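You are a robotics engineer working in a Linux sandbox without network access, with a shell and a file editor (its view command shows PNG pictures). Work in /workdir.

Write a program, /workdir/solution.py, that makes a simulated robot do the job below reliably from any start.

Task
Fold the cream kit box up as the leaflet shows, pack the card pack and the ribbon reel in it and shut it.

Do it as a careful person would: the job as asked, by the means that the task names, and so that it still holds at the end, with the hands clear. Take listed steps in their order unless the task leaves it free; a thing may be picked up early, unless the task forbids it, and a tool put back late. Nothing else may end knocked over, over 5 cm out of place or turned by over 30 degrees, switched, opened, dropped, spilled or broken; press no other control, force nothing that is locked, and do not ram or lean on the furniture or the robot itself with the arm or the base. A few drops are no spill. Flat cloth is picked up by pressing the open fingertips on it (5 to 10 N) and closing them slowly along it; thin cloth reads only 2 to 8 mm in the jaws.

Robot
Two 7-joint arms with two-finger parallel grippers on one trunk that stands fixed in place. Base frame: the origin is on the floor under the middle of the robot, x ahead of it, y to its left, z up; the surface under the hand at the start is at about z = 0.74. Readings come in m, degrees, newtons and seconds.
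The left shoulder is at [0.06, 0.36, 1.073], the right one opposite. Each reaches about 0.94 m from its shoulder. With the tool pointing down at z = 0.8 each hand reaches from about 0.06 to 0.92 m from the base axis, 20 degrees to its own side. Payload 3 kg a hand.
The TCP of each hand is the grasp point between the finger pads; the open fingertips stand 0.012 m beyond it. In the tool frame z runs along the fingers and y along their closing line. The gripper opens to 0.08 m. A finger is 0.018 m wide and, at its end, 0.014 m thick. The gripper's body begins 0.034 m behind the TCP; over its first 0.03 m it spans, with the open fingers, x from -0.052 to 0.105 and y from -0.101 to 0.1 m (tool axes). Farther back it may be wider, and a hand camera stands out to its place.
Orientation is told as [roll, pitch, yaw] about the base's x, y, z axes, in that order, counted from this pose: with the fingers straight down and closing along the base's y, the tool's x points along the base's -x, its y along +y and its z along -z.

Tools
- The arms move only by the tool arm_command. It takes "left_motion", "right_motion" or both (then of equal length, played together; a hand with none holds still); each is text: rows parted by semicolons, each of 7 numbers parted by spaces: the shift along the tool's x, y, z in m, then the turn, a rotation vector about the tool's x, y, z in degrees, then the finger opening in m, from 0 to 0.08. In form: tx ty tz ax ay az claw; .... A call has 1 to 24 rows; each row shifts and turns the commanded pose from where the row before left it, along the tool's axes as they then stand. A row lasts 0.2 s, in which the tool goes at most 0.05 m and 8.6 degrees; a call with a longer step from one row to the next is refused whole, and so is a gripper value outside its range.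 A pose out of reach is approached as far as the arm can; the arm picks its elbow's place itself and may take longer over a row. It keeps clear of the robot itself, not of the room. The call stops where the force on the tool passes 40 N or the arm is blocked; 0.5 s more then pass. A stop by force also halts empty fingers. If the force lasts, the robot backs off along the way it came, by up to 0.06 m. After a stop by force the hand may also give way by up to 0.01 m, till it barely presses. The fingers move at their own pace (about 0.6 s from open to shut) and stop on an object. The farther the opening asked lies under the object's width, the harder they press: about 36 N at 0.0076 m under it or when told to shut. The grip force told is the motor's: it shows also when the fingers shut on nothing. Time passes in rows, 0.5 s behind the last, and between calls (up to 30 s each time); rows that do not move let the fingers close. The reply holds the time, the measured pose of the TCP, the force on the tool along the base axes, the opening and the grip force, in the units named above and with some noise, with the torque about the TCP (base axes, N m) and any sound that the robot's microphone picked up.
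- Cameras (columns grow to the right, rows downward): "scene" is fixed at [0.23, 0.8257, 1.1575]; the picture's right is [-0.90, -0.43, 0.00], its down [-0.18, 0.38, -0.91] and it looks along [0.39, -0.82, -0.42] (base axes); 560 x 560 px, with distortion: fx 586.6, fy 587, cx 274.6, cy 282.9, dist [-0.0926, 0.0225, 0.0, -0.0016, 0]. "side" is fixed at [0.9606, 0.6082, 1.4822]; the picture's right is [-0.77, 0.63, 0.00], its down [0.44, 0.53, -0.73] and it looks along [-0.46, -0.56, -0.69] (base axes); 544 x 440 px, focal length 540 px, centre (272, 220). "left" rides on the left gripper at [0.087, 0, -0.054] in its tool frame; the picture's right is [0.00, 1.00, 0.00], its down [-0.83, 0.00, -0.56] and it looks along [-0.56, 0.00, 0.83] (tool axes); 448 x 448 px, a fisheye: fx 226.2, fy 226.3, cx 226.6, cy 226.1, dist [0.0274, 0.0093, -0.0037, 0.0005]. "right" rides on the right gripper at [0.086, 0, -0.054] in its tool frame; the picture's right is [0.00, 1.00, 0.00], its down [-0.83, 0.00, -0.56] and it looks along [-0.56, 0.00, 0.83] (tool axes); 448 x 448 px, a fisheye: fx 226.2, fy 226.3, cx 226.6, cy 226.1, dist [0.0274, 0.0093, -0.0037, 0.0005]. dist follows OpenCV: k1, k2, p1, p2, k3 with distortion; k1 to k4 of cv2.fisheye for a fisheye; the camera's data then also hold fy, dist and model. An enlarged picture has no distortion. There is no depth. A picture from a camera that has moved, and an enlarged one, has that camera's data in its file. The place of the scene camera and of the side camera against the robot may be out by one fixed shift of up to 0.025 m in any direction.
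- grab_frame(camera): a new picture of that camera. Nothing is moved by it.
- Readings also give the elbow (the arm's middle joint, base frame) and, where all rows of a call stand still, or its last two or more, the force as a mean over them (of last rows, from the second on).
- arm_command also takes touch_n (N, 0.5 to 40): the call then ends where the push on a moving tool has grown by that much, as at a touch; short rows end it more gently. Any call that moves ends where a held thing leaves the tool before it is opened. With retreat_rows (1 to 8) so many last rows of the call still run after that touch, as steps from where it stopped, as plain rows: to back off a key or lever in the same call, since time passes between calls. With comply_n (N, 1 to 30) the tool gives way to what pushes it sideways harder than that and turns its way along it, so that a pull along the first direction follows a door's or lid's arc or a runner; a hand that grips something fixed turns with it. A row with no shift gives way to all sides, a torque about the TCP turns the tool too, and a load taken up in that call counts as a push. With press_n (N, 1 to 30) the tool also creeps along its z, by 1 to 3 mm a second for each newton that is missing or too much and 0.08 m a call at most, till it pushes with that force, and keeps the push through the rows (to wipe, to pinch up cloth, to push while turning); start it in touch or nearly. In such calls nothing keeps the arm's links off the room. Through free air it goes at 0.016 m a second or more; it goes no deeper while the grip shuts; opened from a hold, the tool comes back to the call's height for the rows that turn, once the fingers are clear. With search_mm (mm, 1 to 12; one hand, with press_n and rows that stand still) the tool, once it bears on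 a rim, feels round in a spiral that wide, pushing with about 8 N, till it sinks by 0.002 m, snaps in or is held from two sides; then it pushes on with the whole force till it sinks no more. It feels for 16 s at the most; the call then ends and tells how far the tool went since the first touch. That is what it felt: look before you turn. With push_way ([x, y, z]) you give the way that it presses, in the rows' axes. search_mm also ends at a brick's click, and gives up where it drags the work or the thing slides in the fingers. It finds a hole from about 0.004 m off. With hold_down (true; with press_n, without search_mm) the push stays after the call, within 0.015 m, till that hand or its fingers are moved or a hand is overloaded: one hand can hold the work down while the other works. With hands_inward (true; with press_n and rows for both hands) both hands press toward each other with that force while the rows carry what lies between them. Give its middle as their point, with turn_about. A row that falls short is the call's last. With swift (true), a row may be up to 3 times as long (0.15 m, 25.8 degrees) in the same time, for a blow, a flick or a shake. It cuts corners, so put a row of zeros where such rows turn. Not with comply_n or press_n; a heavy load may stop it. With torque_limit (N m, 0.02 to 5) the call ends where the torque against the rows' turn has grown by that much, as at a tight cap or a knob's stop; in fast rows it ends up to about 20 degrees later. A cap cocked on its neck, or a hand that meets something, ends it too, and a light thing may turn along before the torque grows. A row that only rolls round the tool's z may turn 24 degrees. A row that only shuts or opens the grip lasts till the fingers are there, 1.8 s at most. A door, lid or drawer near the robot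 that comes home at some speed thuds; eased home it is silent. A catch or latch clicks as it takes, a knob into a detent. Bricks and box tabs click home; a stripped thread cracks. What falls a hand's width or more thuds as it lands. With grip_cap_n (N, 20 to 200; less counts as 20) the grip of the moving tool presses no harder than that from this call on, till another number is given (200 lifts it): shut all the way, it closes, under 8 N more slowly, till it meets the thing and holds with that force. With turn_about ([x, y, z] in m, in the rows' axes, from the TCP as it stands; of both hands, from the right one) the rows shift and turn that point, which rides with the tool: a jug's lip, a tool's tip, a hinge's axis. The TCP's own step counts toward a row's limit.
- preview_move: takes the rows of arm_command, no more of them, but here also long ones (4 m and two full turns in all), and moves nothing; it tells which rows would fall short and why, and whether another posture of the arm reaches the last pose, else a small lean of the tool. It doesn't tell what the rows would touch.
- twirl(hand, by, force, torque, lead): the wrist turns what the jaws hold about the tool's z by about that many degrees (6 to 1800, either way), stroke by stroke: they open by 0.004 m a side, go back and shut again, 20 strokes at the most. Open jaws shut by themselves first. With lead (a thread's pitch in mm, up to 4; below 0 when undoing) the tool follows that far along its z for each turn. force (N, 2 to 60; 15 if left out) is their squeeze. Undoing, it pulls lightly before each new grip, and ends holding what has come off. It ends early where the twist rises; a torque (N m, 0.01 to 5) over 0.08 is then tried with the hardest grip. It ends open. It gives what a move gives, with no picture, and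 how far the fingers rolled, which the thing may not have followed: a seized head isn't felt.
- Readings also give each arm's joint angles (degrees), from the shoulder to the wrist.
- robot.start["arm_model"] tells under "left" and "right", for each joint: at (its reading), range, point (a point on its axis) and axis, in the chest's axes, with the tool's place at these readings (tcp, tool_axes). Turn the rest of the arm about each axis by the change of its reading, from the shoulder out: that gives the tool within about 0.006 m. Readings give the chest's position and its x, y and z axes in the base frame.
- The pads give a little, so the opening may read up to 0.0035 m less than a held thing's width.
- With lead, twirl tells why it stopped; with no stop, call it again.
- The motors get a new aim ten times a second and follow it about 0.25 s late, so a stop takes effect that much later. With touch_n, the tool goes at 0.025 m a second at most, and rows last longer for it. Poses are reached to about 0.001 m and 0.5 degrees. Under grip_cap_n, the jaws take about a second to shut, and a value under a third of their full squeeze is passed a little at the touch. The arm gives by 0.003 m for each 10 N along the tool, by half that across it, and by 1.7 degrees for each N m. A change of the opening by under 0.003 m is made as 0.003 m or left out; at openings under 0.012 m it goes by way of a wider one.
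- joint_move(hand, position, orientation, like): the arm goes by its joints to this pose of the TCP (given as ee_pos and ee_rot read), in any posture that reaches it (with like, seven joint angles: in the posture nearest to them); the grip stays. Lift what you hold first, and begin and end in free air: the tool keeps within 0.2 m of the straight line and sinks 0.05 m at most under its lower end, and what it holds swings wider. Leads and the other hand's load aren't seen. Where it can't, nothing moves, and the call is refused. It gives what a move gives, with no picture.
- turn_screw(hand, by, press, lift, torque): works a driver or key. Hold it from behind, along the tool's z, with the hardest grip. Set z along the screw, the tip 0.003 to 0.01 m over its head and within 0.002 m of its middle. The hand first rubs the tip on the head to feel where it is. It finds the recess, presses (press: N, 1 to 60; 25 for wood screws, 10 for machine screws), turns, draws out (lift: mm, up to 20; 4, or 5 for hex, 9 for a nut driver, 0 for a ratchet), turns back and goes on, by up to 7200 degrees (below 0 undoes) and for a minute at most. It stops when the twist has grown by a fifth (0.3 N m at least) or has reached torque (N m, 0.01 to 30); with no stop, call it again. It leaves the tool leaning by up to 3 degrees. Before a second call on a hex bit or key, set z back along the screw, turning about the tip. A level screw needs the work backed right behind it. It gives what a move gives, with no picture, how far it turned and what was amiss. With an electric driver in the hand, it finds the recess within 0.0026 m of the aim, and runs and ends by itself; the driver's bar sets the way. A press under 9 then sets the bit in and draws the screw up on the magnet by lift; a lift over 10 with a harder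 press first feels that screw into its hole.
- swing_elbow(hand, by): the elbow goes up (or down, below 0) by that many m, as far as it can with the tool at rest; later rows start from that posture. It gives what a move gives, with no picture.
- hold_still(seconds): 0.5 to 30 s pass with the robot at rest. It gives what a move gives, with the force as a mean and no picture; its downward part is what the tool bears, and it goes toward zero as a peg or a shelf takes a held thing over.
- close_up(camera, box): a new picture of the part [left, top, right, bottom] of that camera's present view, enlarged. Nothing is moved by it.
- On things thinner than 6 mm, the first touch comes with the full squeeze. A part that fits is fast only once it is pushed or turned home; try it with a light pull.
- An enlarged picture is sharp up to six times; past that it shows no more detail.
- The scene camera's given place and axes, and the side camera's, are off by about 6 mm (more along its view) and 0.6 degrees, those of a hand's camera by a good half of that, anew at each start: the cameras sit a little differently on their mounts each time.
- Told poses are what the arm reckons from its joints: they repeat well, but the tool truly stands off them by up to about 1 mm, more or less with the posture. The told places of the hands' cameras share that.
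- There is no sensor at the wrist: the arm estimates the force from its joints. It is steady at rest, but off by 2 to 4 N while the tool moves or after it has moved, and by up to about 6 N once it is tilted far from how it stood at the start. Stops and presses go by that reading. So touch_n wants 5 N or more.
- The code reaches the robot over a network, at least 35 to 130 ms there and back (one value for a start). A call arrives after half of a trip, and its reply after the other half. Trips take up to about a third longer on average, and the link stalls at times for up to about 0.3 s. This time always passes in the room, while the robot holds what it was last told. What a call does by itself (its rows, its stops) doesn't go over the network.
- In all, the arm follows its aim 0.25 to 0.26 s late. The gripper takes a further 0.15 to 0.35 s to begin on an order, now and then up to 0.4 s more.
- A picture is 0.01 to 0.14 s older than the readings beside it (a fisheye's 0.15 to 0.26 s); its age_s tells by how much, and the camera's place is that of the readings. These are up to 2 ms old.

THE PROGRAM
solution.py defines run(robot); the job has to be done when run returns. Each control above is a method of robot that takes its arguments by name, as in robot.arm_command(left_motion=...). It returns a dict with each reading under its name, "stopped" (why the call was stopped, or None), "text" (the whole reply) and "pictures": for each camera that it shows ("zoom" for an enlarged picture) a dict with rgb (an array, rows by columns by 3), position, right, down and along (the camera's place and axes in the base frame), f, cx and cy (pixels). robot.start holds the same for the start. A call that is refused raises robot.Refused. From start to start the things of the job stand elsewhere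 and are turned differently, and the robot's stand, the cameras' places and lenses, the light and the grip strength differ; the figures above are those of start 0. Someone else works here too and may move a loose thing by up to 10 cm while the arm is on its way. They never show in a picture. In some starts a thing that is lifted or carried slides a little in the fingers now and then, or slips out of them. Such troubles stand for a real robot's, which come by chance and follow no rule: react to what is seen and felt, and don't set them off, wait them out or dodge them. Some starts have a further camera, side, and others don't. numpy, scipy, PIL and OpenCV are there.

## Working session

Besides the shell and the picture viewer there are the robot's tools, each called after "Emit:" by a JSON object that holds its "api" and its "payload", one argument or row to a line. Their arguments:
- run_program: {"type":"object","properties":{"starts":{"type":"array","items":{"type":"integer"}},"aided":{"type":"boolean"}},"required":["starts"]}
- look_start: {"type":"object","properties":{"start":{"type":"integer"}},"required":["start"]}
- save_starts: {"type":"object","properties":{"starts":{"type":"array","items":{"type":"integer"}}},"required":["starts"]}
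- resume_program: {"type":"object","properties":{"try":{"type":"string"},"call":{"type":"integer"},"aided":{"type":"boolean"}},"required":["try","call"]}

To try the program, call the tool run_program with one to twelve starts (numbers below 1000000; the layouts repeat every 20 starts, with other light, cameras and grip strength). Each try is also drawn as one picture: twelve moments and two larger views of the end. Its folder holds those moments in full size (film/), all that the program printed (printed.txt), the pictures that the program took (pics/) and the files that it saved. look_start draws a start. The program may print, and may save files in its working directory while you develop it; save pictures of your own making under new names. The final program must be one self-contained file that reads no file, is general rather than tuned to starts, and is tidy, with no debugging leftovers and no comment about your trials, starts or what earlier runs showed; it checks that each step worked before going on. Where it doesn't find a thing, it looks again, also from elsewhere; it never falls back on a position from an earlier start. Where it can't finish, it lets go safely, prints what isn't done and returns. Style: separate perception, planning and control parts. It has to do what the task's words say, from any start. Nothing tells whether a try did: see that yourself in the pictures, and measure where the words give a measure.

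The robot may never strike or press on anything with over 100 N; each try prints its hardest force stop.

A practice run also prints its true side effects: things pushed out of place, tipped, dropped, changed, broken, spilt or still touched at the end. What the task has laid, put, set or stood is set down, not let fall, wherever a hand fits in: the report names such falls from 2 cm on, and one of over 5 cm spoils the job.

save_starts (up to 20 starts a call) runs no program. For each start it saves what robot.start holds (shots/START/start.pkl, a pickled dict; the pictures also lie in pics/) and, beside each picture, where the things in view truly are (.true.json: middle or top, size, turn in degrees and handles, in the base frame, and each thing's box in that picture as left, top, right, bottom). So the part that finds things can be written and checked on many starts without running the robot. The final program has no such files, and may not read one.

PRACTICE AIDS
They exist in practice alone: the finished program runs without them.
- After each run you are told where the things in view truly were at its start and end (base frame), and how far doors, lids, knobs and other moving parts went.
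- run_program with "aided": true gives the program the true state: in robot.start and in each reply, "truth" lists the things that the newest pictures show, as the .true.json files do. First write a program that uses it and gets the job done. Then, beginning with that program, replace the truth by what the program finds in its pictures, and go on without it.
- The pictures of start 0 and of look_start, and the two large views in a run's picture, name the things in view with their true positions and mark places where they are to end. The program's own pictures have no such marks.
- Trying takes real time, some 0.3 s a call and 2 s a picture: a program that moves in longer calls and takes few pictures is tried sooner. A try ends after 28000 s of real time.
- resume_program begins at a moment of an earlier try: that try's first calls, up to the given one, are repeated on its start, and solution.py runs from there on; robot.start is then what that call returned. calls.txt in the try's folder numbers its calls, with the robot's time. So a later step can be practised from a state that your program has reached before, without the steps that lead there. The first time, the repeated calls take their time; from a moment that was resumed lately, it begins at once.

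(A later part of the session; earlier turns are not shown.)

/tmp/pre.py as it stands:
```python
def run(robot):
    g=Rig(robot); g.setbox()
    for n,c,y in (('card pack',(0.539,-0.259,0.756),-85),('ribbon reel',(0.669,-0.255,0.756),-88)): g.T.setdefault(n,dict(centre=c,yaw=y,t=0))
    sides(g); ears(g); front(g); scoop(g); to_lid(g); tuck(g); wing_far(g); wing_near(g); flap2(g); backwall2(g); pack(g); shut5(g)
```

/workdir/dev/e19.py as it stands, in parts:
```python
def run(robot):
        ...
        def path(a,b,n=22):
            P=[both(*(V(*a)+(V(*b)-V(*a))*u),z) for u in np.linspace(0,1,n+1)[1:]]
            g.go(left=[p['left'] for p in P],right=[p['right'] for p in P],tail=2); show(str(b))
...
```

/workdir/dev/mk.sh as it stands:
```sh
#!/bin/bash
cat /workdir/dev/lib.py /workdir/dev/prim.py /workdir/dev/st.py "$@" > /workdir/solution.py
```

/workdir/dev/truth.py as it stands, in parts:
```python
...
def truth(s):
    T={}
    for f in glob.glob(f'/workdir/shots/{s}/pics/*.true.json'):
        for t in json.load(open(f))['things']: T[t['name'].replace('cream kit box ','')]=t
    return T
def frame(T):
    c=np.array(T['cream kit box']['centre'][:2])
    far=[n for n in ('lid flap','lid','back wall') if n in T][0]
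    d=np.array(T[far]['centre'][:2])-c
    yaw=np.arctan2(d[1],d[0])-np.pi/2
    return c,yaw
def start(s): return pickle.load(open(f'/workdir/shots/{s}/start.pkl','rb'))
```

```bash
cd /workdir; cat dev/dry.py; cat dev/model.py; cat dev/clear.py; cat dev/util.py; cat dev/truth.py; cat dev/mont.py; cat dev/e19.py
```

```text
"""dry run of solution.py: kinematics and clearances only"""
import sys, os, json
sys.path.insert(0,'/workdir/dev')
from clear import *
class Fake:
    class Refused(Exception): pass
    def __init__(s,start,pose=None):
        s.start=dict(TR.start(start)); T=TR.truth(start)
        if pose is not None:
            c0,y0=TR.frame(T); c0=V(*c0,0); Rr=rz(pose[2]-np.degrees(y0)); c1=V(pose[0],pose[1],0)
            for t in T.values():
                if t['name'].startswith('cream'):
                    for k in ('centre','pivot'):
                        if k in t: t[k]=list(Rr@(V(*t[k])-c0)+c1)
        s.start['truth']=list(T.values())
        s.q={h:np.array(s.start[h+'_joint angles'],float) for h in ('left','right')}
        s.p={h:(V(*s.start[h+'_ee_pos']),rpy(s.start[h+'_ee_rot']),0.08) for h in s.q}
        for h in s.q: s.q[h],_=track(h,s.q[h],*s.p[h][:2])
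        s.t=0; s.reset()
    def reset(s): s.hh=(999,); s.aa=(999,); s.err=0; s.lim=(999,); s.wall=9
    def reply(s):
        r={'t':s.t,'stopped':None,'text':''}
        for h in s.q:
            p,R,g=s.p[h]; r[h+'_ee_pos']=list(p); r[h+'_ee_rot']=list(Rot.from_matrix(R@DOWN).as_euler('xyz',degrees=True))
            r[h+'_ft_force']=[0,0,0]; r[h+'_ft_torque']=[0,0,0]; r[h+'_finger_gap']=g; r[h+'_joint angles']=list(s.q[h]); r[h+'_gripper_force']=0
        return r
    def arm_command(s,left_motion=None,right_motion=None,**kw):
        M={h:[[float(v) for v in r.split()] for r in m.split(';')] for h,m in (('left',left_motion),('right',right_motion)) if m}
        n=len(next(iter(M.values()))); assert n<=24
        for i in range(n):
            for h,m in M.items():
                p,R,g=s.p[h]; r=m[i]
                s.p[h]=(p+R@V(*r[:3]),R@Rot.from_rotvec(r[3:6],degrees=True).as_matrix(),r[6])
                s.q[h],e=track(h,s.q[h],*s.p[h][:2]); s.err=max(s.err,e)
                lo,hi=np.array(AM[h]['range']).T; d=np.minimum(s.q[h]-lo,hi-s.q[h]); s.lim=min(s.lim,(round(d.min()),h[0],int(d.argmin())+1))
            s.t+=0.2; s.wall=min(s.wall,min(min(a[1],b[1])-r for n,a,b,r in caps('right',s.q['right'])))
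            if i%3==2 or i==n-1:
                if np.linalg.norm(s.p['left'][0]-s.p['right'][0])<0.3: s.hh=min(s.hh,hand_hand(s.p['left'],s.p['right']))
                s.aa=min(s.aa,arms(s.q['left'],s.q['right'],s.p['left'],s.p['right']))
        s.t+=0.5
        return s.reply()
    def hold_still(s,seconds): s.t+=seconds; return s.reply()
    def close_up(s,**k): return s.reply()
    def grab_frame(s,**k): return s.reply()
if __name__=='__main__':
    pose=[float(v) for v in sys.argv[2:5]] or None
    F=Fake(int(sys.argv[1]),pose); G={}
    exec(open('/workdir/solution.py').read(),G)
    G['log']=lambda *a:None
    def show(s,tag,*a,**k):
        print(f'{tag:12s} t={F.t:.0f} hands{F.hh} arms{F.aa} lim{F.lim} err{F.err*1000:.0f} wall{F.wall:.2f}',*([np.round(F.q['left']),np.round(F.q['right'])] if os.environ.get('Q') else [])); F.reset()
    G['Rig'].show=show; G['Rig'].snap=lambda *a,**k:None
    G['angles']=lambda *a:''
    G['run'](F)
from util import *
import truth as TR
S0=TR.start(16); AM=S0['arm_model']; CH=V(0,0,1.073)
def fk(h,q,AM=AM):
    m=AM[h]; R=np.eye(3); t=np.zeros(3); Ts=[]; ax=[]; pt=[]
    for i in range(7):
        a=V(*m['axis'][i]); a/=np.linalg.norm(a); p=V(*m['point'][i])
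        ax.append(R@a); pt.append(R@p+t+CH)
        Ri=Rot.from_rotvec(a*np.radians(q[i]-m['at'][i])).as_matrix()
        t=t+R@(p-Ri@p); R=R@Ri
    return R@V(*m['tcp'])+t+CH, R@np.array(m['tool_axes']).T, np.array(pt), np.array(ax)
def ik(h,q,p,R,it=60):
    q=np.array(q,float); lo,hi=np.array(AM[h]['range']).T
    for _ in range(it):
        c,C,pt,ax=fk(h,q)
        e=np.r_[p-c,0.3*Rot.from_matrix(R@C.T).as_rotvec()]
        if np.linalg.norm(e)<1e-4: break
        e*=min(1,0.04/np.linalg.norm(e))
        J=np.vstack([np.cross(ax,c-pt).T,0.3*ax.T])
        q=np.clip(q+np.degrees(J.T@np.linalg.solve(J@J.T+1e-5*np.eye(6),e)),lo,hi)
    return q,np.linalg.norm(e)
def caps(h,q):
    c,C,pt,ax=fk(h,q); sg=1 if h=='right' else -1
    w=pt[4]; f=ax[4]*sg; a6=-sg*ax[5]; z=C[:,2]; j7=c-z*0.207
    o=np.cross(f,a6)
    return [('upper',pt[1],pt[2],0.06),('elbow',pt[3]-ax[3]*0.06,pt[3]+ax[3]*0.06,0.06),
      ('fore',w-f*0.31,w-f*0.21,0.06),('fore2',w-f*0.2-a6*0.08,w-f*0.0-a6*0.085,0.03),
      ('w6',w-a6*0.065,w+a6*0.01,0.052),('w6b',w,j7,0.045),('l7',j7-z*0.035,j7+z*0.06,0.046)]
def segd(a,b,c,d):
    t=np.linspace(0,1,25)[:,None]; A=a+(b-a)*t; B=c+(d-c)*t
    return np.linalg.norm(A[:,None]-B[None],axis=2).min()
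def armdist(ql,qr):
    return sorted((round(1000*(segd(a[1],a[2],b[1],b[2])-a[3]-b[3])),a[0],b[0]) for a in caps('left',ql) for b in caps('right',qr))[:2]
def boxc(x,y,z): return np.array([[a,b,c] for a in x for b in y for c in z],float)
CAMR=np.array([[-0.83,0,-0.56],[0,1,0],[-0.56,0,0.83]])
def hand_parts(gap):
    g=gap*500
    P={'bar':np.vstack([boxc((-20,20),(-95,95),(-34,)),boxc((-28,28),(-101,101),(-45,-90))]),
       'block':boxc((-52,-32),(-20,20),(-84,-44)),
       'cam':boxc((-13,13),(-13,13),(-26,0))@CAMR+V(87,0,-54),
       'pilot':boxc((-40,40),(0,95),(-135,-100))}
    for s in (1,-1):
        P['f%d'%s]=np.vstack([boxc((-9,9),(s*g,s*(g+14)),(12,-6)),boxc((-10,10),(s*(g+12),s*(g+26)),(-34,))])
    return P
def overlay(pic,h,q,gap,im,pose=None):
    c,C,_,_=fk(h,q)
    if pose: c,C=pose
    for n,p in hand_parts(gap).items():
        u=project(pic,p/1000@C.T+c)
        cv2.polylines(im,[cv2.convexHull((u*16).astype(np.int32))],True,(0,255,0),1,cv2.LINE_AA,4)
    if q is not None:
      sp=np.random.default_rng(0).normal(size=(400,3)); sp/=np.linalg.norm(sp,axis=1)[:,None]
      for n,a,b,r in caps(h,q):
        P=np.vstack([a+sp*r,b+sp*r])
        if ((P-pic['position'])@pic['along']).min()<0.1: continue
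        cv2.polylines(im,[cv2.convexHull((project(pic,P)*16).astype(np.int32))],True,(255,0,0),1,cv2.LINE_AA,4)

def sym(h): return h+[(-x,y) for x,y in h[::-1]]
PANELS={
 'base':(None,None,None,sym([(86.5,-66.5),(86.5,66.5)])),
 'front':('base',(0,-66.5),(-1,0),sym([(86.5,-66.5),(88,-73),(88,-119.5)])),
 'top':('front',(0,-119.5),(-1,0),sym([(84,-119.5),(84,-126.5)])),
 'inner':('top',(0,-126.5),(-1,0),sym([(83.7,-126.5),(81,-177.5),(65.5,-177.5),(63.5,-180.5),(31.5,-180.5),(29.5,-177.5)])),
 'back':('base',(0,66.5),(1,0),sym([(86.5,66.5),(86.5,119.6)])),
 'lid':('back',(0,119.6),(1,0),sym([(82.5,119.6),(82.5,242.7)])),
 'flap':('lid',(0,242.7),(1,0),sym([(77,242.7),(65.3,287)]))}
for n,s in (('L',-1),('R',1)):
    f=lambda h:[(s*x,y) for x,y in h]
    PANELS['side'+n]=('base',(s*86.5,0),(0,-s),f([(86.5,-63.5),(139.5,-63.5),(139.5,63.5),(86.5,63.5)]))
    PANELS['earF'+n]=('side'+n,(0,-63.3),(-1,0),f([(89.5,-63.5),(137.3,-63.5),(137.3,-103),(128,-123),(89.5,-123)]))
    PANELS['earB'+n]=('side'+n,(0,63.3),(1,0),f([(89.5,63.5),(137.3,63.5),(137.3,103),(128,123),(89.5,123)]))
    PANELS['wing'+n]=('lid',(s*82,0),(0,-s),f([(82.5,125.5),(90.5,127.5),(100,133.5),(108.5,143),(118,158),(126.5,175),(126.5,219),(82.5,236)]))
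def ptf(n,ang):
    par,pv,ax,_=PANELS[n]
    if par is None: return np.eye(3),np.zeros(3)
    R0,t0=ptf(par,ang); R=Rot.from_rotvec(V(*ax,0)*np.radians(ang.get(n,0))).as_matrix(); p=V(*pv,1.5)
    return R0@R,t0+R0@(p-R@p)
def ppoly(n,ang,z=3):
    R,t=ptf(n,ang); P=np.array(PANELS[n][3],float); return np.c_[P,np.full(len(P),z)]@R.T+t
def draw_box(pic,im,c,yaw,ang={},col=(0,0,255)):
    for n in PANELS:
        P=ppoly(n,ang); P=np.vstack([P[i]+(P[(i+1)%len(P)]-P[i])*np.linspace(0,1,8)[:,None] for i in range(len(P))])
        cv2.polylines(im,[(project(pic,P/1000@rz(yaw).T+c)*16).astype(np.int32)],True,col,1,cv2.LINE_AA,4)
def up(p,k):
    p=dict(p); p['rgb']=cv2.resize(p['rgb'],None,fx=k,fy=k,interpolation=cv2.INTER_CUBIC)
    for a in ('f','fy'):
        if a in p: p[a]*=k
    for a in ('cx','cy'): p[a]=(p[a]+0.5)*k-0.5
    return p
from model import *
from scipy.spatial import ConvexHull
from functools import lru_cache
def hull(P,d=7):
    H=ConvexHull(P); eq=np.unique(np.round(H.equations,4),axis=0); pts=[P[H.vertices]]
    for s in H.simplices:
        a,b,c=P[s]; n=max(1,int(max(np.linalg.norm(b-a),np.linalg.norm(c-a),np.linalg.norm(c-b))/d))
        pts.append(np.array([a+(b-a)*i/n+(c-a)*j/n for i in range(n+1) for j in range(n+1-i)]))
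    pts=np.vstack(pts); _,i=np.unique(np.round(pts/d*1.2),axis=0,return_index=True)
    return eq,np.vstack([P[H.vertices],pts[i]])
@lru_cache(None)
def parts(h,g):
    s=1 if h=='left' else -1
    P={'bar':np.vstack([boxc((-18,18),(-97,97),(-34,)),boxc((-20,20),(-102,102),(-42,-90)),boxc((-32,32),(-20,20),(-92,-100)),boxc((-10,10),(-s*102,),(-120,))]),
       'block':boxc((-52,-32),(-20,20),(-84,-44)),
       'cam':boxc((-13,13),(-13,13),(-26,0))@CAMR+V(87,0,-54),
       'stalk':np.vstack([boxc((85,92),(-5,5),(-62,-72)),boxc((20,27),(-5,5),(-95,-105))]),
       'pilot':np.vstack([boxc((-30,30),(s*88,),(-120,-102)),boxc((-42,42),(-30,30),(-150,-102))])}
    for t in (1,-1):
        P['f%d'%t]=np.vstack([boxc((-9,9),(t*g,t*(g+14)),(12,-6)),boxc((-10,10),(t*(g+12),t*(g+26)),(-34,))])
    return {n:hull(p,7 if n[0]!='f' else 5) for n,p in P.items()}
def sd(eq,p): return (p@eq[:,:3].T+eq[:,3]).max(1)
def hand_hand(L,R):
    out=[]
    (pl,Rl,gl),(pr,Rr,gr)=L,R
    M=Rl.T@Rr; t=Rl.T@(pr-pl)*1000
    A=parts('left',round(gl*500)); B=parts('right',round(gr*500))
    for b,(eb,qb) in B.items():
        qb=qb@M.T+t
        for a,(ea,qa) in A.items():
            d=sd(ea,qb).min()
            if d<40: d=max(d,sd(eb,(qa-t)@M).min())
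            out.append((round(d),a,b))
    return min(out)
def hand_pts(h,H,skip=()):
    p,R,g=H
    return {n:q/1000@R.T+p for n,(e,q) in parts(h,round(g*500)).items() if n[0] not in skip}
def pt_caps(P,C):
    out=[]
    for n,a,b,r in C:
        t=np.clip((P-a)@(b-a)/max((b-a)@(b-a),1e-9),0,1)
        out.append((round(1000*(np.linalg.norm(P-a-t[:,None]*(b-a),axis=1).min()-r)),n))
    return min(out)
@lru_cache(None)
def ppts(n):
    P=np.array(PANELS[n][3],float)
    E=np.vstack([P[i]+(P[(i+1)%len(P)]-P[i])*np.linspace(0,1,2+int(np.linalg.norm(P[(i+1)%len(P)]-P[i])/5))[:,None] for i in range(len(P))])
    G=np.array([(x,y) for x in np.arange(P[:,0].min(),P[:,0].max(),10) for y in np.arange(P[:,1].min(),P[:,1].max(),10) if cv2.pointPolygonTest(P.astype(np.float32),(x,y),False)>0]).reshape(-1,2)
    Q=np.vstack([E,G]); return np.c_[Q,np.full(len(Q),1.5)]
def hand_card(h,H,c,B,ang,fingers=False):
    p,R,g=H; out=[(99,'','')]
    for n in PANELS:
        Rp,t=ptf(n,ang); Q=ppts(n)@Rp.T+t; Q=Q[Q[:,2]>5]
        if not len(Q): continue
        Q=((Q/1000@B.T+c)-p)@R*1000
        for a,(e,q) in parts(h,round(g*500)).items():
            if a[0]=='f' and not fingers: continue
            out.append((round(sd(e,Q).min()-1.5),a,n))
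    for a,P in hand_pts(h,H,'f').items(): out.append((round((P[:,2].min()-0.743)*1000),a,'flat'))
    return min(out)
def arms(ql,qr,L,R):
    cl,cr=caps('left',ql),caps('right',qr)
    o=[min((round(1000*(segd(a[1],a[2],b[1],b[2])-a[3]-b[3])),a[0],b[0]) for a in cl for b in cr)]
    for n,P in hand_pts('left',L,'f').items(): d=pt_caps(P,cr); o.append((d[0],n,d[1]))
    for n,P in hand_pts('right',R,'f').items(): d=pt_caps(P,cl); o.append((d[0],d[1],n))
    return min(o)
def track(h,q,p,R):
    c,C,_,_=fk(h,q); w=Rot.from_matrix(R@C.T).as_rotvec(); n=max(1,int(np.linalg.norm(w)/0.15),int(np.linalg.norm(p-c)/0.04))
    for i in range(1,n+1): q,e=ik(h,q,c+(p-c)*i/n,Rot.from_rotvec(w*i/n).as_matrix()@C)
    return q,e
HOME={'left':[5.,4,0,117,0,59,5],'right':[5.,4,0,117,0,59,5]}
def ik_az(h,p,R,az,q=None,it=80):
    q=np.array(HOME[h] if q is None else q,float); lo,hi=np.array(AM[h]['range']).T
    want=V(np.cos(np.radians(az)),np.sin(np.radians(az)),0); z=R[:,2]; want=want-z*(want@z); want/=np.linalg.norm(want)
    wt=R.T@want
    c,C,pt,ax=fk(h,q); d=C.T@(pt[4]-c); sg=np.sign(ax[6]@C[:,2])
    q7=q[6]-sg*np.degrees(np.arctan2(d[0]*wt[1]-d[1]*wt[0],d[0]*wt[0]+d[1]*wt[1]))
    q7=(q7+45+180)%360-180-45
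    q[6]=q7
    # start with the wrist offset where it is and swing it over
    c,C,pt,ax=fk(h,q)
    for _ in range(it):
        c,C,pt,ax=fk(h,q)
        e=np.r_[p-c,0.3*Rot.from_matrix(R@C.T).as_rotvec()]
        if np.linalg.norm(e)<1e-4: break
        e*=min(1,0.05/np.linalg.norm(e))
        J=np.vstack([np.cross(ax,c-pt).T,0.3*ax.T])[:,:6]
        dq=np.degrees(np.linalg.solve(J.T@J+1e-4*np.eye(6),J.T@e)); q[:6]+=dq*min(1,15/np.abs(dq).max())
    return q,np.linalg.norm(e),round(min((q-lo).min(),(hi-q).min()))
from lib import *
def load(f):
    p=json.load(open(f.replace('.png','.json'))); p['rgb']=np.array(Image.open(f).convert('RGB')); return p
def rect(pic,c,yaw,xr,yr,z,res):
    X,Y=np.meshgrid(np.arange(xr[0],xr[1],res),np.arange(yr[0],yr[1],res),indexing='ij')
    P=np.stack([X,Y,np.full_like(X,z,dtype=float)],-1)/1000@rz(yaw).T+c
    u=project(pic,P).astype(np.float32)
    return cv2.remap(pic['rgb'],u[...,0],u[...,1],cv2.INTER_CUBIC)
import json,glob,pickle,numpy as np
def truth(s):
    T={}
    for f in glob.glob(f'/workdir/shots/{s}/pics/*.true.json'):
        for t in json.load(open(f))['things']: T[t['name'].replace('cream kit box ','')]=t
    return T
def frame(T):
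    c=np.array(T['cream kit box']['centre'][:2])
    far=[n for n in ('lid flap','lid','back wall') if n in T][0]
    d=np.array(T[far]['centre'][:2])-c
    yaw=np.arctan2(d[1],d[0])-np.pi/2
    return c,yaw
def start(s): return pickle.load(open(f'/workdir/shots/{s}/start.pkl','rb'))
import sys, numpy as np
from PIL import Image, ImageDraw
def mont(files, cols, out, size=None, labels=None):
    ims=[Image.open(f).convert('RGB') if isinstance(f,str) else Image.fromarray(f) for f in files]
    if size: ims=[i.resize((size,int(size*i.height/i.width)),Image.LANCZOS) for i in ims]
    w=max(i.width for i in ims);h=max(i.height for i in ims)
    rows=(len(ims)+cols-1)//cols
    M=Image.new('RGB',(w*cols,h*rows))
    d=ImageDraw.Draw(M)
    for k,i in enumerate(ims):
        M.paste(i,((k%cols)*w,(k//cols)*h))
        lab=labels[k] if labels else (files[k].split('/')[-1] if isinstance(files[k],str) else str(k))
        d.text(((k%cols)*w+3,(k//cols)*h+3),lab,fill=(255,255,0))
    M.save(out)
if __name__=='__main__':
    mont(sys.argv[4:],int(sys.argv[2]),sys.argv[1],int(sys.argv[3]) or None)
def run(robot):
    g=Rig(robot); g.setbox()
    def show(tag): log(f"{tag:14s}#{g.n} FL{force(g,'left')} FR{force(g,'right')} zL{g.where('left')[2]:.1f} zR{g.where('right')[2]:.1f}",np.round(g.B.T@(V(*g.T['cream kit box']['centre'])-g.c)*1000)[:2],g.T['cream kit box']['yaw'])
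    for RL,RR,gap,z in ((ori(-90,0,12),ori(90,0,-12),0.06,3.0),(ori(-90,0,12),ori(90,0,-12),0.06,1.0),(ori(0),ori(0),0.0,1.0)):
        def both(dx,dy,a,z):
            out=[]
            for p,R in (((0,205,z),RL),((0,-25,z),RR)):
                out.append(g.P(rz(a)@V(*p)+V(dx,dy,0),rz(a)@R)+(gap,))
            return dict(left=out[0],right=out[1])
        g.go(**both(0,0,0,150)); g.show("a"); g.go(**both(0,0,0,12),tail=2); show('above')
        g.go(**both(0,0,0,z),step=0.004,tail=2); show('press')
        def path(a,b,n=22):
            P=[both(*(V(*a)+(V(*b)-V(*a))*u),z) for u in np.linspace(0,1,n+1)[1:]]
            g.go(left=[p['left'] for p in P],right=[p['right'] for p in P],tail=2); show(str(b))
        path((0,0,0),(0,60,0)); path((0,60,0),(-60,60,0)); path((-60,60,0),(-60,60,-20)); path((-60,60,-20),(-60,60,0),20); path((-60,60,0),(0,0,0),30)
        g.go(**both(0,0,0,20),step=0.01,tail=2); g.go(**both(0,0,0,150)); show('up'); g.setbox()
```

View /workdir/start0/pics/000_side.png

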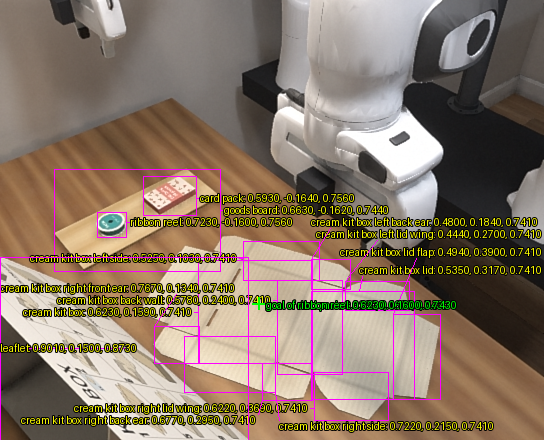

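View /workdir/start0/pics/000_left.png

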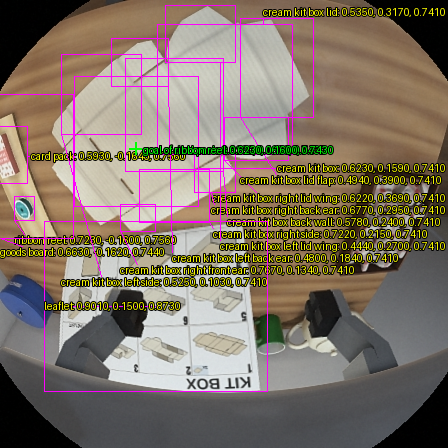

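```bash
cd /workdir/dev; cat > /tmp/lay.py <<'E'
import sys; sys.path.insert(0,'/workdir/dev')
from util import *
import truth as TR
for s in range(20):
    T=TR.truth(s); c,y=TR.frame(T); S=TR.start(s)
    o=f"{s:2d} box {c[0]:.3f} {c[1]:.3f} {np.degrees(y):5.0f} |"
    for n in ('leaflet','goods board','card pack','ribbon reel'):
        if n in T: o+=f" {n[:5]} {T[n]['centre'][0]:.3f} {T[n]['centre'][1]:.3f} {T[n]['yaw']:4.0f} |"
    o+=' '+','.join(k[0:2] for k in S['pictures'])+' '+str([n for n in T if n not in ('leaflet','goods board','card pack','ribbon reel') and not any(w in n for w in ('wall','lid','side','ear','cream','goal'))])
    print(o)
print(json.dumps(T['leaflet'])); print(json.dumps(T['cream kit box']))
E
python3 /tmp/lay.py; ls ../runs | tail -3; ls ../runs/$(ls ../runs | tail -1)
```

```text
 0 box 0.623 0.159    29 | leafl 0.901 0.150  -81 | goods 0.663 -0.162  -88 | card  0.593 -0.164  -85 | ribbo 0.723 -0.160  -88 | sc,ri,le,si []
 1 box 0.539 0.065   -14 | leafl 0.818 0.127  -95 | goods 0.609 -0.233 -101 | card  0.540 -0.220  -98 | ribbo 0.668 -0.245 -101 | sc,ri,le,si []
 2 box 0.471 0.112     1 | leafl 0.712 0.125  -90 | goods 0.481 -0.200   88 | card  0.551 -0.203   91 | ribbo 0.421 -0.198   88 | sc,ri,le,si []
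 3 box 0.403 0.160   -19 | leafl 0.760 0.166  -82 | goods 0.443 -0.169   97 | card  0.512 -0.161  100 | ribbo 0.383 -0.176   97 | sc,ri,le,si []
 4 box 0.644 0.160    24 | goods 0.560 -0.203  117 | card  0.623 -0.170  120 | ribbo 0.507 -0.230  117 | sc,ri,le,si []
 5 box 0.504 0.095    27 | leafl 0.819 0.069  -90 | goods 0.537 -0.185  -76 | card  0.470 -0.202  -73 | ribbo 0.596 -0.170  -76 | sc,ri,le,si []
 6 box 0.450 0.129   -21 | leafl 0.787 0.036 -109 | goods 0.445 -0.179   62 | card  0.507 -0.212   65 | ribbo 0.392 -0.151   62 | sc,ri,le,si []
 7 box 0.583 0.136    -4 | goods 0.506 -0.162  109 | card  0.572 -0.139  112 | ribbo 0.449 -0.181  109 | sc,ri,le,si []
 8 box 0.398 0.003    11 | leafl 0.750 0.063  -86 | card  0.353 -0.310  -81 | ribbo 0.482 -0.296  -84 | sc,ri,le,si []
 9 box 0.632 0.091   -21 | goods 0.609 -0.229  101 | card  0.678 -0.216  104 | ribbo 0.550 -0.240  101 | sc,ri,le,si []
10 box 0.414 0.158    13 | leafl 0.789 0.089 -102 | goods 0.459 -0.169   96 | card  0.528 -0.162   99 | ribbo 0.399 -0.175   96 | sc,ri,le,si []
11 box 0.686 0.090    14 | goods 0.732 -0.252  -95 | card  0.662 -0.247  -92 | ribbo 0.792 -0.257  -95 | sc,ri,le,si []
12 box 0.569 0.107    -6 | goods 0.676 -0.195  -87 | card  0.606 -0.199  -84 | ribbo 0.736 -0.192  -87 | sc,ri,le,si []
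13 box 0.459 0.169    -3 | goods 0.478 -0.180 -114 | card  0.414 -0.151 -111 | ribbo 0.533 -0.204 -114 | sc,ri,le,si []
14 box 0.531 0.016     9 | goods 0.565 -0.276  -74 | card  0.497 -0.294  -71 | ribbo 0.623 -0.260  -74 | sc,ri,le,si []
15 box 0.422 0.168     0 | leafl 0.721 0.217 -101 | goods 0.515 -0.173  -79 | card  0.446 -0.186  -76 | ribbo 0.573 -0.162  -79 | sc,ri,le,si []
16 box 0.537 0.017     4 | leafl 0.888 -0.013  -93 | goods 0.609 -0.257  -88 | card  0.539 -0.259  -85 | ribbo 0.669 -0.255  -88 | sc,ri,le,si []
17 box 0.487 0.134   -17 | leafl 0.748 0.145 -100 | goods 0.513 -0.197  -79 | card  0.444 -0.211  -76 | ribbo 0.572 -0.185  -79 | sc,ri,le,si []
18 box 0.567 0.097   -27 | goods 0.589 -0.222   95 | card  0.659 -0.216   98 | ribbo 0.529 -0.226   95 | sc,ri,le,si []
19 box 0.572 0.113     9 | goods 0.550 -0.238 -105 | card  0.483 -0.219 -102 | ribbo 0.608 -0.254 -105 | sc,ri,le,si []
050_start16
051_start16
052_start16
calls.txt
film
film.png
log.txt
pics
printed.txt
solution.pyTraceback (most recent call last):
  File "/tmp/lay.py", line 11, in <module>
    print(json.dumps(T['leaflet'])); print(json.dumps(T['cream kit box']))
                     ~^^^^^^^^^^^
KeyError: 'leaflet'
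```

```bash
cd /workdir; cp /tmp/pre.py dev/full.py; head -n -4 dev/e18.py > /tmp/e18body.py; tail -3 /tmp/e18body.py | cut -c1-100; dev/mk.sh /tmp/e18body.py dev/full.py; time python3 dev/dry.py 16 0.47 0.08 0 > /tmp/a.txt & python3 dev/dry.py 16 0.47 0.16 0 > /tmp/b.txt; wait; paste -d'\n' /tmp/a.txt /tmp/b.txt | sed "s/'//g; s/np.float64//g"
```

```text
    run([(90,84,55,6),(90,88,45,6),(90,92,45,6)]); wait(g,10); show('wait'); g.show('shut')
    release(g,'left',100); show('free'); wait(g,20); show('later')
    g.go(left=g.P((0,300,200),ori(0))); wait(g,20); show('later')
h1           t=9 hands(100, cam, bar) arms(131, w6, bar) lim(25, r, 4) err0 wall-0.47
h1           t=9 hands(100, cam, bar) arms(132, w6, bar) lim(25, l, 4) err0 wall-0.47
chain        t=24 hands(42, cam, bar) arms(92, w6, bar) lim(32, r, 4) err0 wall-0.42
chain        t=24 hands(41, cam, bar) arms(92, w6, bar) lim(41, r, 4) err0 wall-0.42
right side   t=43 hands(12, cam, bar) arms(50, w6, w6) lim(34, r, 4) err0 wall-0.43
right side   t=43 hands(12, cam, bar) arms(55, w6, l7) lim(33, r, 2) err0 wall-0.42
left side    t=60 hands(10, cam, bar) arms(60, w6, pilot) lim(23, r, 4) err0 wall-0.43
left side    t=60 hands(9, cam, bar) arms(60, w6, pilot) lim(36, r, 4) err0 wall-0.42
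h3           t=67 hands(70, cam, pilot) arms(130, w6, pilot) lim(31, l, 4) err0 wall-0.42
h3           t=67 hands(70, cam, pilot) arms(131, w6, pilot) lim(31, l, 4) err0 wall-0.42
sweepL       t=90 hands(31, cam, block) arms(62, cam, l7) lim(28, r, 4) err0 wall-0.42
sweepL       t=90 hands(31, cam, block) arms(62, cam, l7) lim(42, r, 4) err0 wall-0.42
sweepR       t=114 hands(33, cam, block) arms(66, cam, l7) lim(35, r, 2) err0 wall-0.42
sweepR       t=114 hands(33, cam, block) arms(65, cam, l7) lim(20, r, 2) err0 wall-0.42
ear          t=140 hands(49, stalk, bar) arms(122, w6, bar) lim(39, r, 2) err0 wall-0.47
ear          t=140 hands(49, stalk, bar) arms(122, cam, l7) lim(32, r, 2) err0 wall-0.43
ear          t=166 hands(51, cam, bar) arms(121, cam, l7) lim(4, r, 7) err0 wall-0.46
ear          t=166 hands(50, stalk, bar) arms(120, cam, l7) lim(6, r, 7) err0 wall-0.43
h4           t=174 hands(145, stalk, block) arms(209, cam, l7) lim(32, r, 4) err0 wall-0.47
h4           t=174 hands(145, stalk, block) arms(209, cam, l7) lim(44, r, 4) err0 wall-0.42
ear          t=204 hands(20, bar, block) arms(60, bar, l7) lim(23, l, 4) err0 wall-0.46
ear          t=204 hands(21, bar, block) arms(59, w6, l7) lim(20, l, 4) err0 wall-0.42
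ear          t=234 hands(20, bar, block) arms(59, bar, l7) lim(0, l, 7) err0 wall-0.46
ear          t=234 hands(21, bar, block) arms(60, bar, l7) lim(0, l, 7) err33 wall-0.42
pinch        t=246 hands(62, cam, block) arms(99, bar, l7) lim(12, l, 4) err0 wall-0.46
pinch        t=246 hands(62, cam, block) arms(100, bar, l7) lim(3, l, 4) err0 wall-0.42
ready        t=247 hands(59, cam, block) arms(124, cam, l7) lim(38, r, 4) err0 wall-0.49
ready        t=247 hands(59, cam, block) arms(124, cam, l7) lim(47, r, 4) err0 wall-0.45
h5           t=330 hands(27, cam, cam) arms(55, w6, bar) lim(18, l, 4) err0 wall-0.58
h5           t=330 hands(27, cam, cam) arms(90, w6, l7) lim(6, l, 4) err0 wall-0.52
far wing     t=364 hands(40, cam, block) arms(79, w6, pilot) lim(41, l, 4) err0 wall-0.42
far wing     t=364 hands(40, cam, block) arms(89, w6, l7) lim(45, l, 2) err0 wall-0.42
h6           t=378 hands(36, cam, bar) arms(35, fore2, l7) lim(40, r, 6) err0 wall-0.42
h6           t=378 hands(35, cam, bar) arms(35, fore2, l7) lim(38, r, 2) err0 wall-0.42
near wing    t=412 hands(29, cam, cam) arms(81, cam, l7) lim(40, r, 2) err0 wall-0.42
near wing    t=412 hands(29, cam, cam) arms(81, cam, l7) lim(30, r, 2) err0 wall-0.42
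h7           t=426 hands(32, bar, bar) arms(28, w6, pilot) lim(28, l, 4) err0 wall-0.42
h7           t=426 hands(32, bar, bar) arms(45, w6, pilot) lim(33, l, 4) err0 wall-0.42
flap         t=454 hands(29, block, pilot) arms(18, w6, l7) lim(31, l, 4) err0 wall-0.42
flap         t=454 hands(29, block, pilot) arms(43, w6, l7) lim(37, l, 4) err0 wall-0.42
anchor       t=464 hands(47, block, block) arms(30, w6, l7) lim(32, r, 6) err0 wall-0.44
anchor       t=464 hands(47, block, block) arms(57, w6, l7) lim(37, r, 6) err0 wall-0.42
behind       t=488 hands(56, block, block) arms(78, pilot, l7) lim(24, l, 4) err0 wall-0.42
behind       t=488 hands(56, block, block) arms(78, pilot, l7) lim(29, l, 4) err0 wall-0.42
back         t=507 hands(46, f-1, block) arms(82, block, l7) lim(25, l, 4) err0 wall-0.42
back         t=507 hands(46, f-1, block) arms(82, block, l7) lim(22, l, 4) err0 wall-0.42
lid up       t=512 hands(78, f-1, block) arms(137, block, l7) lim(25, l, 4) err0 wall-0.42
lid up       t=512 hands(78, f-1, block) arms(138, block, l7) lim(22, l, 4) err0 wall-0.42
packed       t=529 hands(143, f-1, block) arms(217, block, l7) lim(31, r, 4) err0 wall-0.48
packed       t=529 hands(143, f-1, block) arms(217, block, l7) lim(33, r, 4) err0 wall-0.47
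packed       t=545 hands(106, f-1, bar) arms(211, w6, bar) lim(49, r, 4) err0 wall-0.48
packed       t=545 hands(106, f-1, bar) arms(218, block, l7) lim(51, r, 7) err0 wall-0.47
h7           t=553 hands(113, f-1, bar) arms(247, bar, l7) lim(24, r, 4) err0 wall-0.46
h7           t=554 hands(113, f-1, bar) arms(247, bar, l7) lim(30, l, 2) err0 wall-0.42
folded       t=569 hands(35, bar, bar) arms(74, w6, l7) lim(33, l, 4) err0 wall-0.42
folded       t=570 hands(35, bar, bar) arms(83, w6, l7) lim(28, l, 4) err0 wall-0.42
entry        t=575 hands(22, cam, block) arms(25, w6, l7) lim(40, l, 4) err0 wall-0.42
entry        t=575 hands(21, cam, block) arms(36, w6, l7) lim(34, l, 4) err0 wall-0.42
in           t=583 hands(22, cam, block) arms(27, w6, l7) lim(47, l, 4) err0 wall-0.42
in           t=583 hands(21, cam, block) arms(38, w6, l7) lim(40, l, 4) err0 wall-0.42
shut         t=600 hands(22, cam, block) arms(39, w6, l7) lim(20, r, 4) err0 wall-0.50
shut         t=600 hands(21, cam, block) arms(44, l7, pilot) lim(30, r, 4) err0 wall-0.46
real	0m9.477s
user	0m9.076s
sys	0m0.106s
```

```bash
cd /workdir; cat > dev/scan.py <<'E'
import sys,subprocess,re
from concurrent.futures import ThreadPoolExecutor
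def one(c):
    o=subprocess.run(['python3','dev/dry.py','16',*map(str,c)],capture_output=True,text=True,env={'OMP_NUM_THREADS':'1','OPENBLAS_NUM_THREADS':'1','PATH':'/usr/bin:/usr/local/bin:/bin'}); bad=[]
    for l in o.stdout.replace("'","").split('\n'):
        m=re.match(r'(.{12}) t=(\d+) hands\((-?\d+).*arms\((-?\d+).*lim\((-?\d+),?( \w, \d)?\) err(\d+) wall(\S+)',l)
        if not m: continue
        n=m[1].strip()+'@'+m[2]
        if int(m[4])<22: bad.append(f'{n}:arm{m[4]}')
        if int(m[7])>1: bad.append(f'{n}:ERR{m[7]}{m[6]}')
        elif int(m[5])<3: bad.append(f'{n}:lim{m[6]}')
    return f'{c} '+' '.join(bad)+o.stderr[-200:]
C=eval(sys.argv[1])
with ThreadPoolExecutor(2) as ex:
    for r in ex.map(one,C): print(r)
E
which python3; time python3 dev/scan.py "[(x,y,a) for x in (0.41,0.45,0.5,0.58) for y in (0.06,0.11,0.17) for a in (-12,0,12)]"
```

```text
/bin/python3
(0.41, 0.06, -12) from util import *
  File "/workdir/dev/util.py", line 1, in <module>
    from lib import *
  File "/workdir/dev/lib.py", line 2, in <module>
    import cv2
ModuleNotFoundError: No module named 'cv2'

(0.41, 0.06, 0) from util import *
  File "/workdir/dev/util.py", line 1, in <module>
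    from lib import *
  File "/workdir/dev/lib.py", line 2, in <module>
    import cv2
ModuleNotFoundError: No module named 'cv2'

(0.41, 0.06, 12) from util import *
  File "/workdir/dev/util.py", line 1, in <module>
    from lib import *
  File "/workdir/dev/lib.py", line 2, in <module>
    import cv2
ModuleNotFoundError: No module named 'cv2'

(0.41, 0.11, -12) from util import *
  File "/workdir/dev/util.py", line 1, in <module>
    from lib import *
  File "/workdir/dev/lib.py", line 2, in <module>
    import cv2
ModuleNotFoundError: No module named 'cv2'

(0.41, 0.11, 0) from util import *
  File "/workdir/dev/util.py", line 1, in <module>
    from lib import *
  File "/workdir/dev/lib.py", line 2, in <module>
    import cv2
ModuleNotFoundError: No module named 'cv2'

(0.41, 0.11, 12) from util import *
  File "/workdir/dev/util.py", line 1, in <module>
    from lib import *
  File "/workdir/dev/lib.py", line 2, in <module>
    import cv2
ModuleNotFoundError: No module named 'cv2'

(0.41, 0.17, -12) from util import *
  File "/workdir/dev/util.py", line 1, in <module>
    from lib import *
  File "/workdir/dev/lib.py", line 2, in <module>
    import cv2
ModuleNotFoundError: No module named 'cv2'

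(0.41, 0.17, 0) from util import *
  File "/workdir/dev/util.py", line 1, in <module>
    from lib import *
  File "/workdir/dev/lib.py", line 2, in <module>
    import cv2
ModuleNotFoundError: No module named 'cv2'

(0.41, 0.17, 12) from util import *
  File "/workdir/dev/util.py", line 1, in <module>
    from lib import *
  File "/workdir/dev/lib.py", line 2, in <module>
    import cv2
ModuleNotFoundError: No module named 'cv2'

(0.45, 0.06, -12) from util import *
  File "/workdir/dev/util.py", line 1, in <module>
    from lib import *
  File "/workdir/dev/lib.py", line 2, in <module>
    import cv2
ModuleNotFoundError: No module named 'cv2'

(0.45, 0.06, 0) from util import *
  File "/workdir/dev/util.py", line 1, in <module>
    from lib import *
  File "/workdir/dev/lib.py", line 2, in <module>
    import cv2
ModuleNotFoundError: No module named 'cv2'

(0.45, 0.06, 12) from util import *
  File "/workdir/dev/util.py", line 1, in <module>
    from lib import *
  File "/workdir/dev/lib.py", line 2, in <module>
    import cv2
ModuleNotFoundError: No module named 'cv2'

(0.45, 0.11, -12) from util import *
  File "/workdir/dev/util.py", line 1, in <module>
    from lib import *
  File "/workdir/dev/lib.py", line 2, in <module>
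    import cv2
ModuleNotFoundError: No module named 'cv2'

(0.45, 0.11, 0) from util import *
  File "/workdir/dev/util.py", line 1, in <module>
    from lib import *
  File "/workdir/dev/lib.py", line 2, in <module>
    import cv2
ModuleNotFoundError: No module named 'cv2'

(0.45, 0.11, 12) from util import *
  File "/workdir/dev/util.py", line 1, in <module>
    from lib import *
  File "/workdir/dev/lib.py", line 2, in <module>
    import cv2
ModuleNotFoundError: No module named 'cv2'

(0.45, 0.17, -12) from util import *
  File "/workdir/dev/util.py", line 1, in <module>
    from lib import *
  File "/workdir/dev/lib.py", line 2, in <module>
    import cv2
ModuleNotFoundError: No module named 'cv2'

(0.45, 0.17, 0) from util import *
  File "/workdir/dev/util.py", line 1, in <module>
    from lib import *
  File "/workdir/dev/lib.py", line 2, in <module>
    import cv2
ModuleNotFoundError: No module named 'cv2'

(0.45, 0.17, 12) from util import *
  File "/workdir/dev/util.py", line 1, in <module>
    from lib import *
  File "/workdir/dev/lib.py", line 2, in <module>
    import cv2
ModuleNotFoundError: No module named 'cv2'

(0.5, 0.06, -12) from util import *
  File "/workdir/dev/util.py", line 1, in <module>
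    from lib import *
  File "/workdir/dev/lib.py", line 2, in <module>
    import cv2
ModuleNotFoundError: No module named 'cv2'

(0.5, 0.06, 0) from util import *
  File "/workdir/dev/util.py", line 1, in <module>
    from lib import *
  File "/workdir/dev/lib.py", line 2, in <module>
    import cv2
ModuleNotFoundError: No module named 'cv2'

(0.5, 0.06, 12) from util import *
  File "/workdir/dev/util.py", line 1, in <module>
    from lib import *
  File "/workdir/dev/lib.py", line 2, in <module>
    import cv2
ModuleNotFoundError: No module named 'cv2'

(0.5, 0.11, -12) from util import *
  File "/workdir/dev/util.py", line 1, in <module>
    from lib import *
  File "/workdir/dev/lib.py", line 2, in <module>
    import cv2
ModuleNotFoundError: No module named 'cv2'

(0.5, 0.11, 0) from util import *
  File "/workdir/dev/util.py", line 1, in <module>
    from lib import *
  File "/workdir/dev/lib.py", line 2, in <module>
    import cv2
ModuleNotFoundError: No module named 'cv2'

(0.5, 0.11, 12) from util import *
  File "/workdir/dev/util.py", line 1, in <module>
    from lib import *
  File "/workdir/dev/lib.py", line 2, in <module>
    import cv2
ModuleNotFoundError: No module named 'cv2'

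(0.5, 0.17, -12) from util import *
  File "/workdir/dev/util.py", line 1, in <module>
    from lib import *
  File "/workdir/dev/lib.py", line 2, in <module>
    import cv2
ModuleNotFoundError: No module named 'cv2'

(0.5, 0.17, 0) from util import *
  File "/workdir/dev/util.py", line 1, in <module>
    from lib import *
  File "/workdir/dev/lib.py", line 2, in <module>
    import cv2
ModuleNotFoundError: No module named 'cv2'

(0.5, 0.17, 12) from util import *
  File "/workdir/dev/util.py", line 1, in <module>
    from lib import *
  File "/workdir/dev/lib.py", line 2, in <module>
    import cv2
ModuleNotFoundError: No module named 'cv2'

(0.58, 0.06, -12) from util import *
  File "/workdir/dev/util.py", line 1, in <module>
    from lib import *
  File "/workdir/dev/lib.py", line 2, in <module>
    import cv2
ModuleNotFoundError: No module named 'cv2'

(0.58, 0.06, 0) from util import *
  File "/workdir/dev/util.py", line 1, in <module>
    from lib import *
  File "/workdir/dev/lib.py", line 2, in <module>
    import cv2
ModuleNotFoundError: No module named 'cv2'

(0.58, 0.06, 12) from util import *
  File "/workdir/dev/util.py", line 1, in <module>
    from lib import *
  File "/workdir/dev/lib.py", line 2, in <module>
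    import cv2
ModuleNotFoundError: No module named 'cv2'

(0.58, 0.11, -12) from util import *
  File "/workdir/dev/util.py", line 1, in <module>
    from lib import *
  File "/workdir/dev/lib.py", line 2, in <module>
    import cv2
ModuleNotFoundError: No module named 'cv2'

(0.58, 0.11, 0) from util import *
  File "/workdir/dev/util.py", line 1, in <module>
    from lib import *
  File "/workdir/dev/lib.py", line 2, in <module>
    import cv2
ModuleNotFoundError: No module named 'cv2'

(0.58, 0.11, 12) from util import *
  File "/workdir/dev/util.py", line 1, in <module>
    from lib import *
  File "/workdir/dev/lib.py", line 2, in <module>
    import cv2
ModuleNotFoundError: No module named 'cv2'

(0.58, 0.17, -12) from util import *
  File "/workdir/dev/util.py", line 1, in <module>
    from lib import *
  File "/workdir/dev/lib.py", line 2, in <module>
    import cv2
ModuleNotFoundError: No module named 'cv2'

(0.58, 0.17, 0) from util import *
  File "/workdir/dev/util.py", line 1, in <module>
    from lib import *
  File "/workdir/dev/lib.py", line 2, in <module>
    import cv2
ModuleNotFoundError: No module named 'cv2'

(0.58, 0.17, 12) from util import *
  File "/workdir/dev/util.py", line 1, in <module>
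    from lib import *
  File "/workdir/dev/lib.py", line 2, in <module>
    import cv2
ModuleNotFoundError: No module named 'cv2'

real	0m1.787s
user	0m2.906s
sys	0m0.508s
```

```bash
cd /workdir; sed -i "s/env={[^}]*}/env=dict(os.environ,OMP_NUM_THREADS='1',OPENBLAS_NUM_THREADS='1')/; s/^import sys,/import os,sys,/; s/o.stderr\[-200:\]/o.stderr[-60:].replace('\\\\n',' ')/" dev/scan.py; time python3 dev/scan.py "[(x,y,a) for x in (0.41,0.45,0.5,0.58) for y in (0.06,0.11,0.17) for a in (-12,0,12)]" | cut -c1-230
```

```text
(0.41, 0.06, -12) ear@165:ERR6 r, 7 ear@234:ERR40 l, 7 h5@329:arm-4 h5@329:ERR40 r, 5 far wing@364:arm-7 h6@378:arm-51 h6@378:ERR40 r, 3 near wing@412:ERR40 r, 2 h7@426:arm-10 h7@426:ERR40 r, 5 flap@454:arm-44 anchor@463:arm-20 an
(0.41, 0.06, 0) ear@166:lim r, 7 ear@234:ERR38 l, 7 pinch@246:ERR40 l, 1 h5@330:arm-92 h5@330:ERR40 l, 2 far wing@364:arm-91 far wing@364:ERR40 l, 2 h6@378:arm-99 h6@378:ERR40 l, 2 near wing@412:arm-110 h7@426:arm-111 h7@426:ERR40
(0.41, 0.06, 12) ear@166:lim r, 7 ear@234:ERR40 l, 7 flap@455:arm-5 behind@488:ERR33 l, 4 back@508:ERR5 l, 4 lid up@512:lim l, 4 h7@554:lim l, 4 folded@570:lim l, 1 entry@576:lim l, 1 in@584:lim l, 1 shut@601:lim l, 1
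(0.41, 0.11, -12) ear@165:lim r, 7 ear@234:ERR40 l, 4 pinch@246:ERR5 l, 4 h5@329:lim l, 4
(0.41, 0.11, 0) ear@166:lim r, 7 ear@234:ERR40 l, 4 pinch@246:ERR40 l, 4 h5@330:ERR13 l, 4
(0.41, 0.11, 12) ear@234:ERR40 l, 4 pinch@246:arm5 pinch@246:ERR40 l, 1 h5@330:arm-91 h5@330:ERR40 l, 1 far wing@364:arm-93 far wing@364:ERR40 l, 2 h6@378:arm-98 h6@378:ERR40 l, 2 near wing@413:arm-100 h7@427:arm-112 h7@427:ERR40 
(0.41, 0.17, -12) ear@165:lim r, 7 ear@234:ERR40 l, 4 pinch@246:ERR7 l, 4 h7@426:arm5 flap@454:arm-17 anchor@463:arm-1 entry@576:arm-4 in@583:arm-7 shut@601:arm3
(0.41, 0.17, 0) ear@166:lim r, 7 ear@234:ERR40 l, 4 pinch@246:ERR40 l, 4 h5@330:ERR35 l, 4
(0.41, 0.17, 12) ear@234:ERR40 l, 4 pinch@246:ERR40 l, 4 h5@330:ERR40 l, 4
(0.45, 0.06, -12) ear@165:lim r, 7 ear@234:lim l, 7 flap@454:arm17 entry@574:arm21
(0.45, 0.06, 0) ear@166:lim r, 7 ear@234:lim l, 7 flap@454:arm16
(0.45, 0.06, 12) ear@234:ERR2 l, 7 flap@455:arm13 entry@576:arm1 in@584:arm2 shut@601:arm15
(0.45, 0.11, -12) ear@165:lim r, 7 ear@234:ERR16 l, 7
(0.45, 0.11, 0) ear@166:lim r, 7 ear@234:ERR40 l, 7
(0.45, 0.11, 12) ear@234:ERR21 l, 7 pinch@246:arm-55 pinch@246:ERR40 l, 1 h5@330:arm-98 h5@330:ERR40 l, 2 far wing@364:arm-98 far wing@364:ERR40 l, 2 h6@378:arm-111 h6@378:ERR40 l, 2 near wing@413:arm-112 h7@427:arm-109 h7@427:ERR
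(0.45, 0.17, -12) ear@165:lim r, 7 ear@234:ERR36 l, 4 flap@454:arm16 entry@575:arm20 in@582:arm21
(0.45, 0.17, 0) ear@166:lim r, 7 ear@234:ERR40 l, 4 pinch@246:ERR5 l, 4 h5@330:lim l, 4
(0.45, 0.17, 12) sweepR@114:ERR2 r, 2 ear@234:ERR40 l, 4 pinch@246:ERR40 l, 4 h5@330:ERR16 l, 4
(0.5, 0.06, -12) ear@165:lim r, 7 flap@454:arm13 entry@573:arm13 in@581:arm15
(0.5, 0.06, 0) 
(0.5, 0.06, 12) right side@43:arm20
(0.5, 0.11, -12) ear@165:lim r, 7 h6@378:arm21 flap@454:arm11 entry@574:arm12 in@581:arm14
(0.5, 0.11, 0) flap@454:arm19
(0.5, 0.11, 12) ear@234:lim l, 7
(0.5, 0.17, -12) sweepR@114:ERR40 r, 2 ear@140:ERR40 r, 2 ear@165:arm-19 ear@165:ERR40 r, 2 h4@173:arm-7 h4@173:ERR40 r, 2 ready@247:ERR40 r, 2 h5@329:arm17 h5@329:ERR40 r, 2 h6@378:ERR40 r, 2 flap@454:arm8 entry@575:arm10 in@582:
(0.5, 0.17, 0) sweepR@114:ERR40 r, 2 ear@234:ERR34 l, 7 flap@454:arm19
(0.5, 0.17, 12) right side@43:arm0 right side@43:ERR40 r, 2 left side@60:arm16 left side@60:ERR40 r, 2 sweepL@90:arm-45 sweepL@90:ERR40 r, 2 sweepR@114:arm-13 sweepR@114:ERR40 r, 2 ear@140:ERR40 r, 2 ear@166:ERR40 r, 2 h4@174:ERR4
(0.58, 0.06, -12) h6@378:arm6 flap@454:arm1 entry@573:arm-1 in@581:arm1 shut@598:arm17
(0.58, 0.06, 0) sweepR@114:ERR40 r, 2 flap@454:arm15 entry@575:arm12 in@582:arm14
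(0.58, 0.06, 12) right side@43:arm7 sweepR@114:ERR40 r, 2
(0.58, 0.11, -12) sweepR@114:ERR40 r, 2 ear@140:ERR40 r, 2 ear@165:arm-14 ear@165:ERR40 r, 2 h4@173:arm-9 h4@173:ERR40 r, 2 ready@247:ERR40 r, 2 h5@329:ERR40 r, 2 h6@378:arm21 h6@378:ERR40 r, 2 near wing@412:ERR40 r, 2 h7@426:ERR4
(0.58, 0.11, 0) right side@43:arm3 right side@43:ERR40 r, 2 left side@60:arm-13 left side@60:ERR40 r, 2 sweepL@90:arm-38 sweepL@90:ERR40 r, 2 sweepR@114:arm-14 sweepR@114:ERR40 r, 2 ear@140:ERR40 r, 2 ear@166:arm-19 ear@166:ERR40 
(0.58, 0.11, 12) right side@43:arm-9 right side@43:ERR40 r, 2 sweepR@114:ERR40 r, 2 ear@140:ERR40 r, 2 ear@166:ERR40 r, 2 h4@174:ERR40 r, 2 ready@248:ERR40 r, 2 h5@330:ERR40 r, 2 far wing@364:arm-11 h6@378:ERR40 r, 2 near wing@413
(0.58, 0.17, -12) right side@42:ERR40 r, 2 left side@59:arm-42 left side@59:ERR40 r, 2 h3@66:arm-11 sweepL@89:arm11 sweepL@89:ERR40 r, 2 sweepR@114:arm15 sweepR@114:ERR40 r, 2 ear@140:ERR40 r, 2 ear@165:ERR40 r, 2 h4@173:ERR40 r, 
(0.58, 0.17, 0) right side@43:ERR40 r, 2 sweepR@114:ERR40 r, 2 ear@140:ERR40 r, 2 ear@166:arm13 ear@166:ERR40 r, 2 h4@174:arm16 h4@174:ERR40 r, 2 ready@247:ERR40 r, 2 h5@330:ERR40 r, 2 h6@378:ERR40 r, 2 near wing@412:ERR40 r, 2 h7
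(0.58, 0.17, 12) right side@43:arm0 right side@43:ERR40 r, 2 sweepR@114:ERR40 r, 2 ear@140:ERR40 r, 2 flap@455:arm15 entry@576:arm17 in@584:arm19
real	9m6.550s
user	17m51.766s
sys	0m1.538s
```

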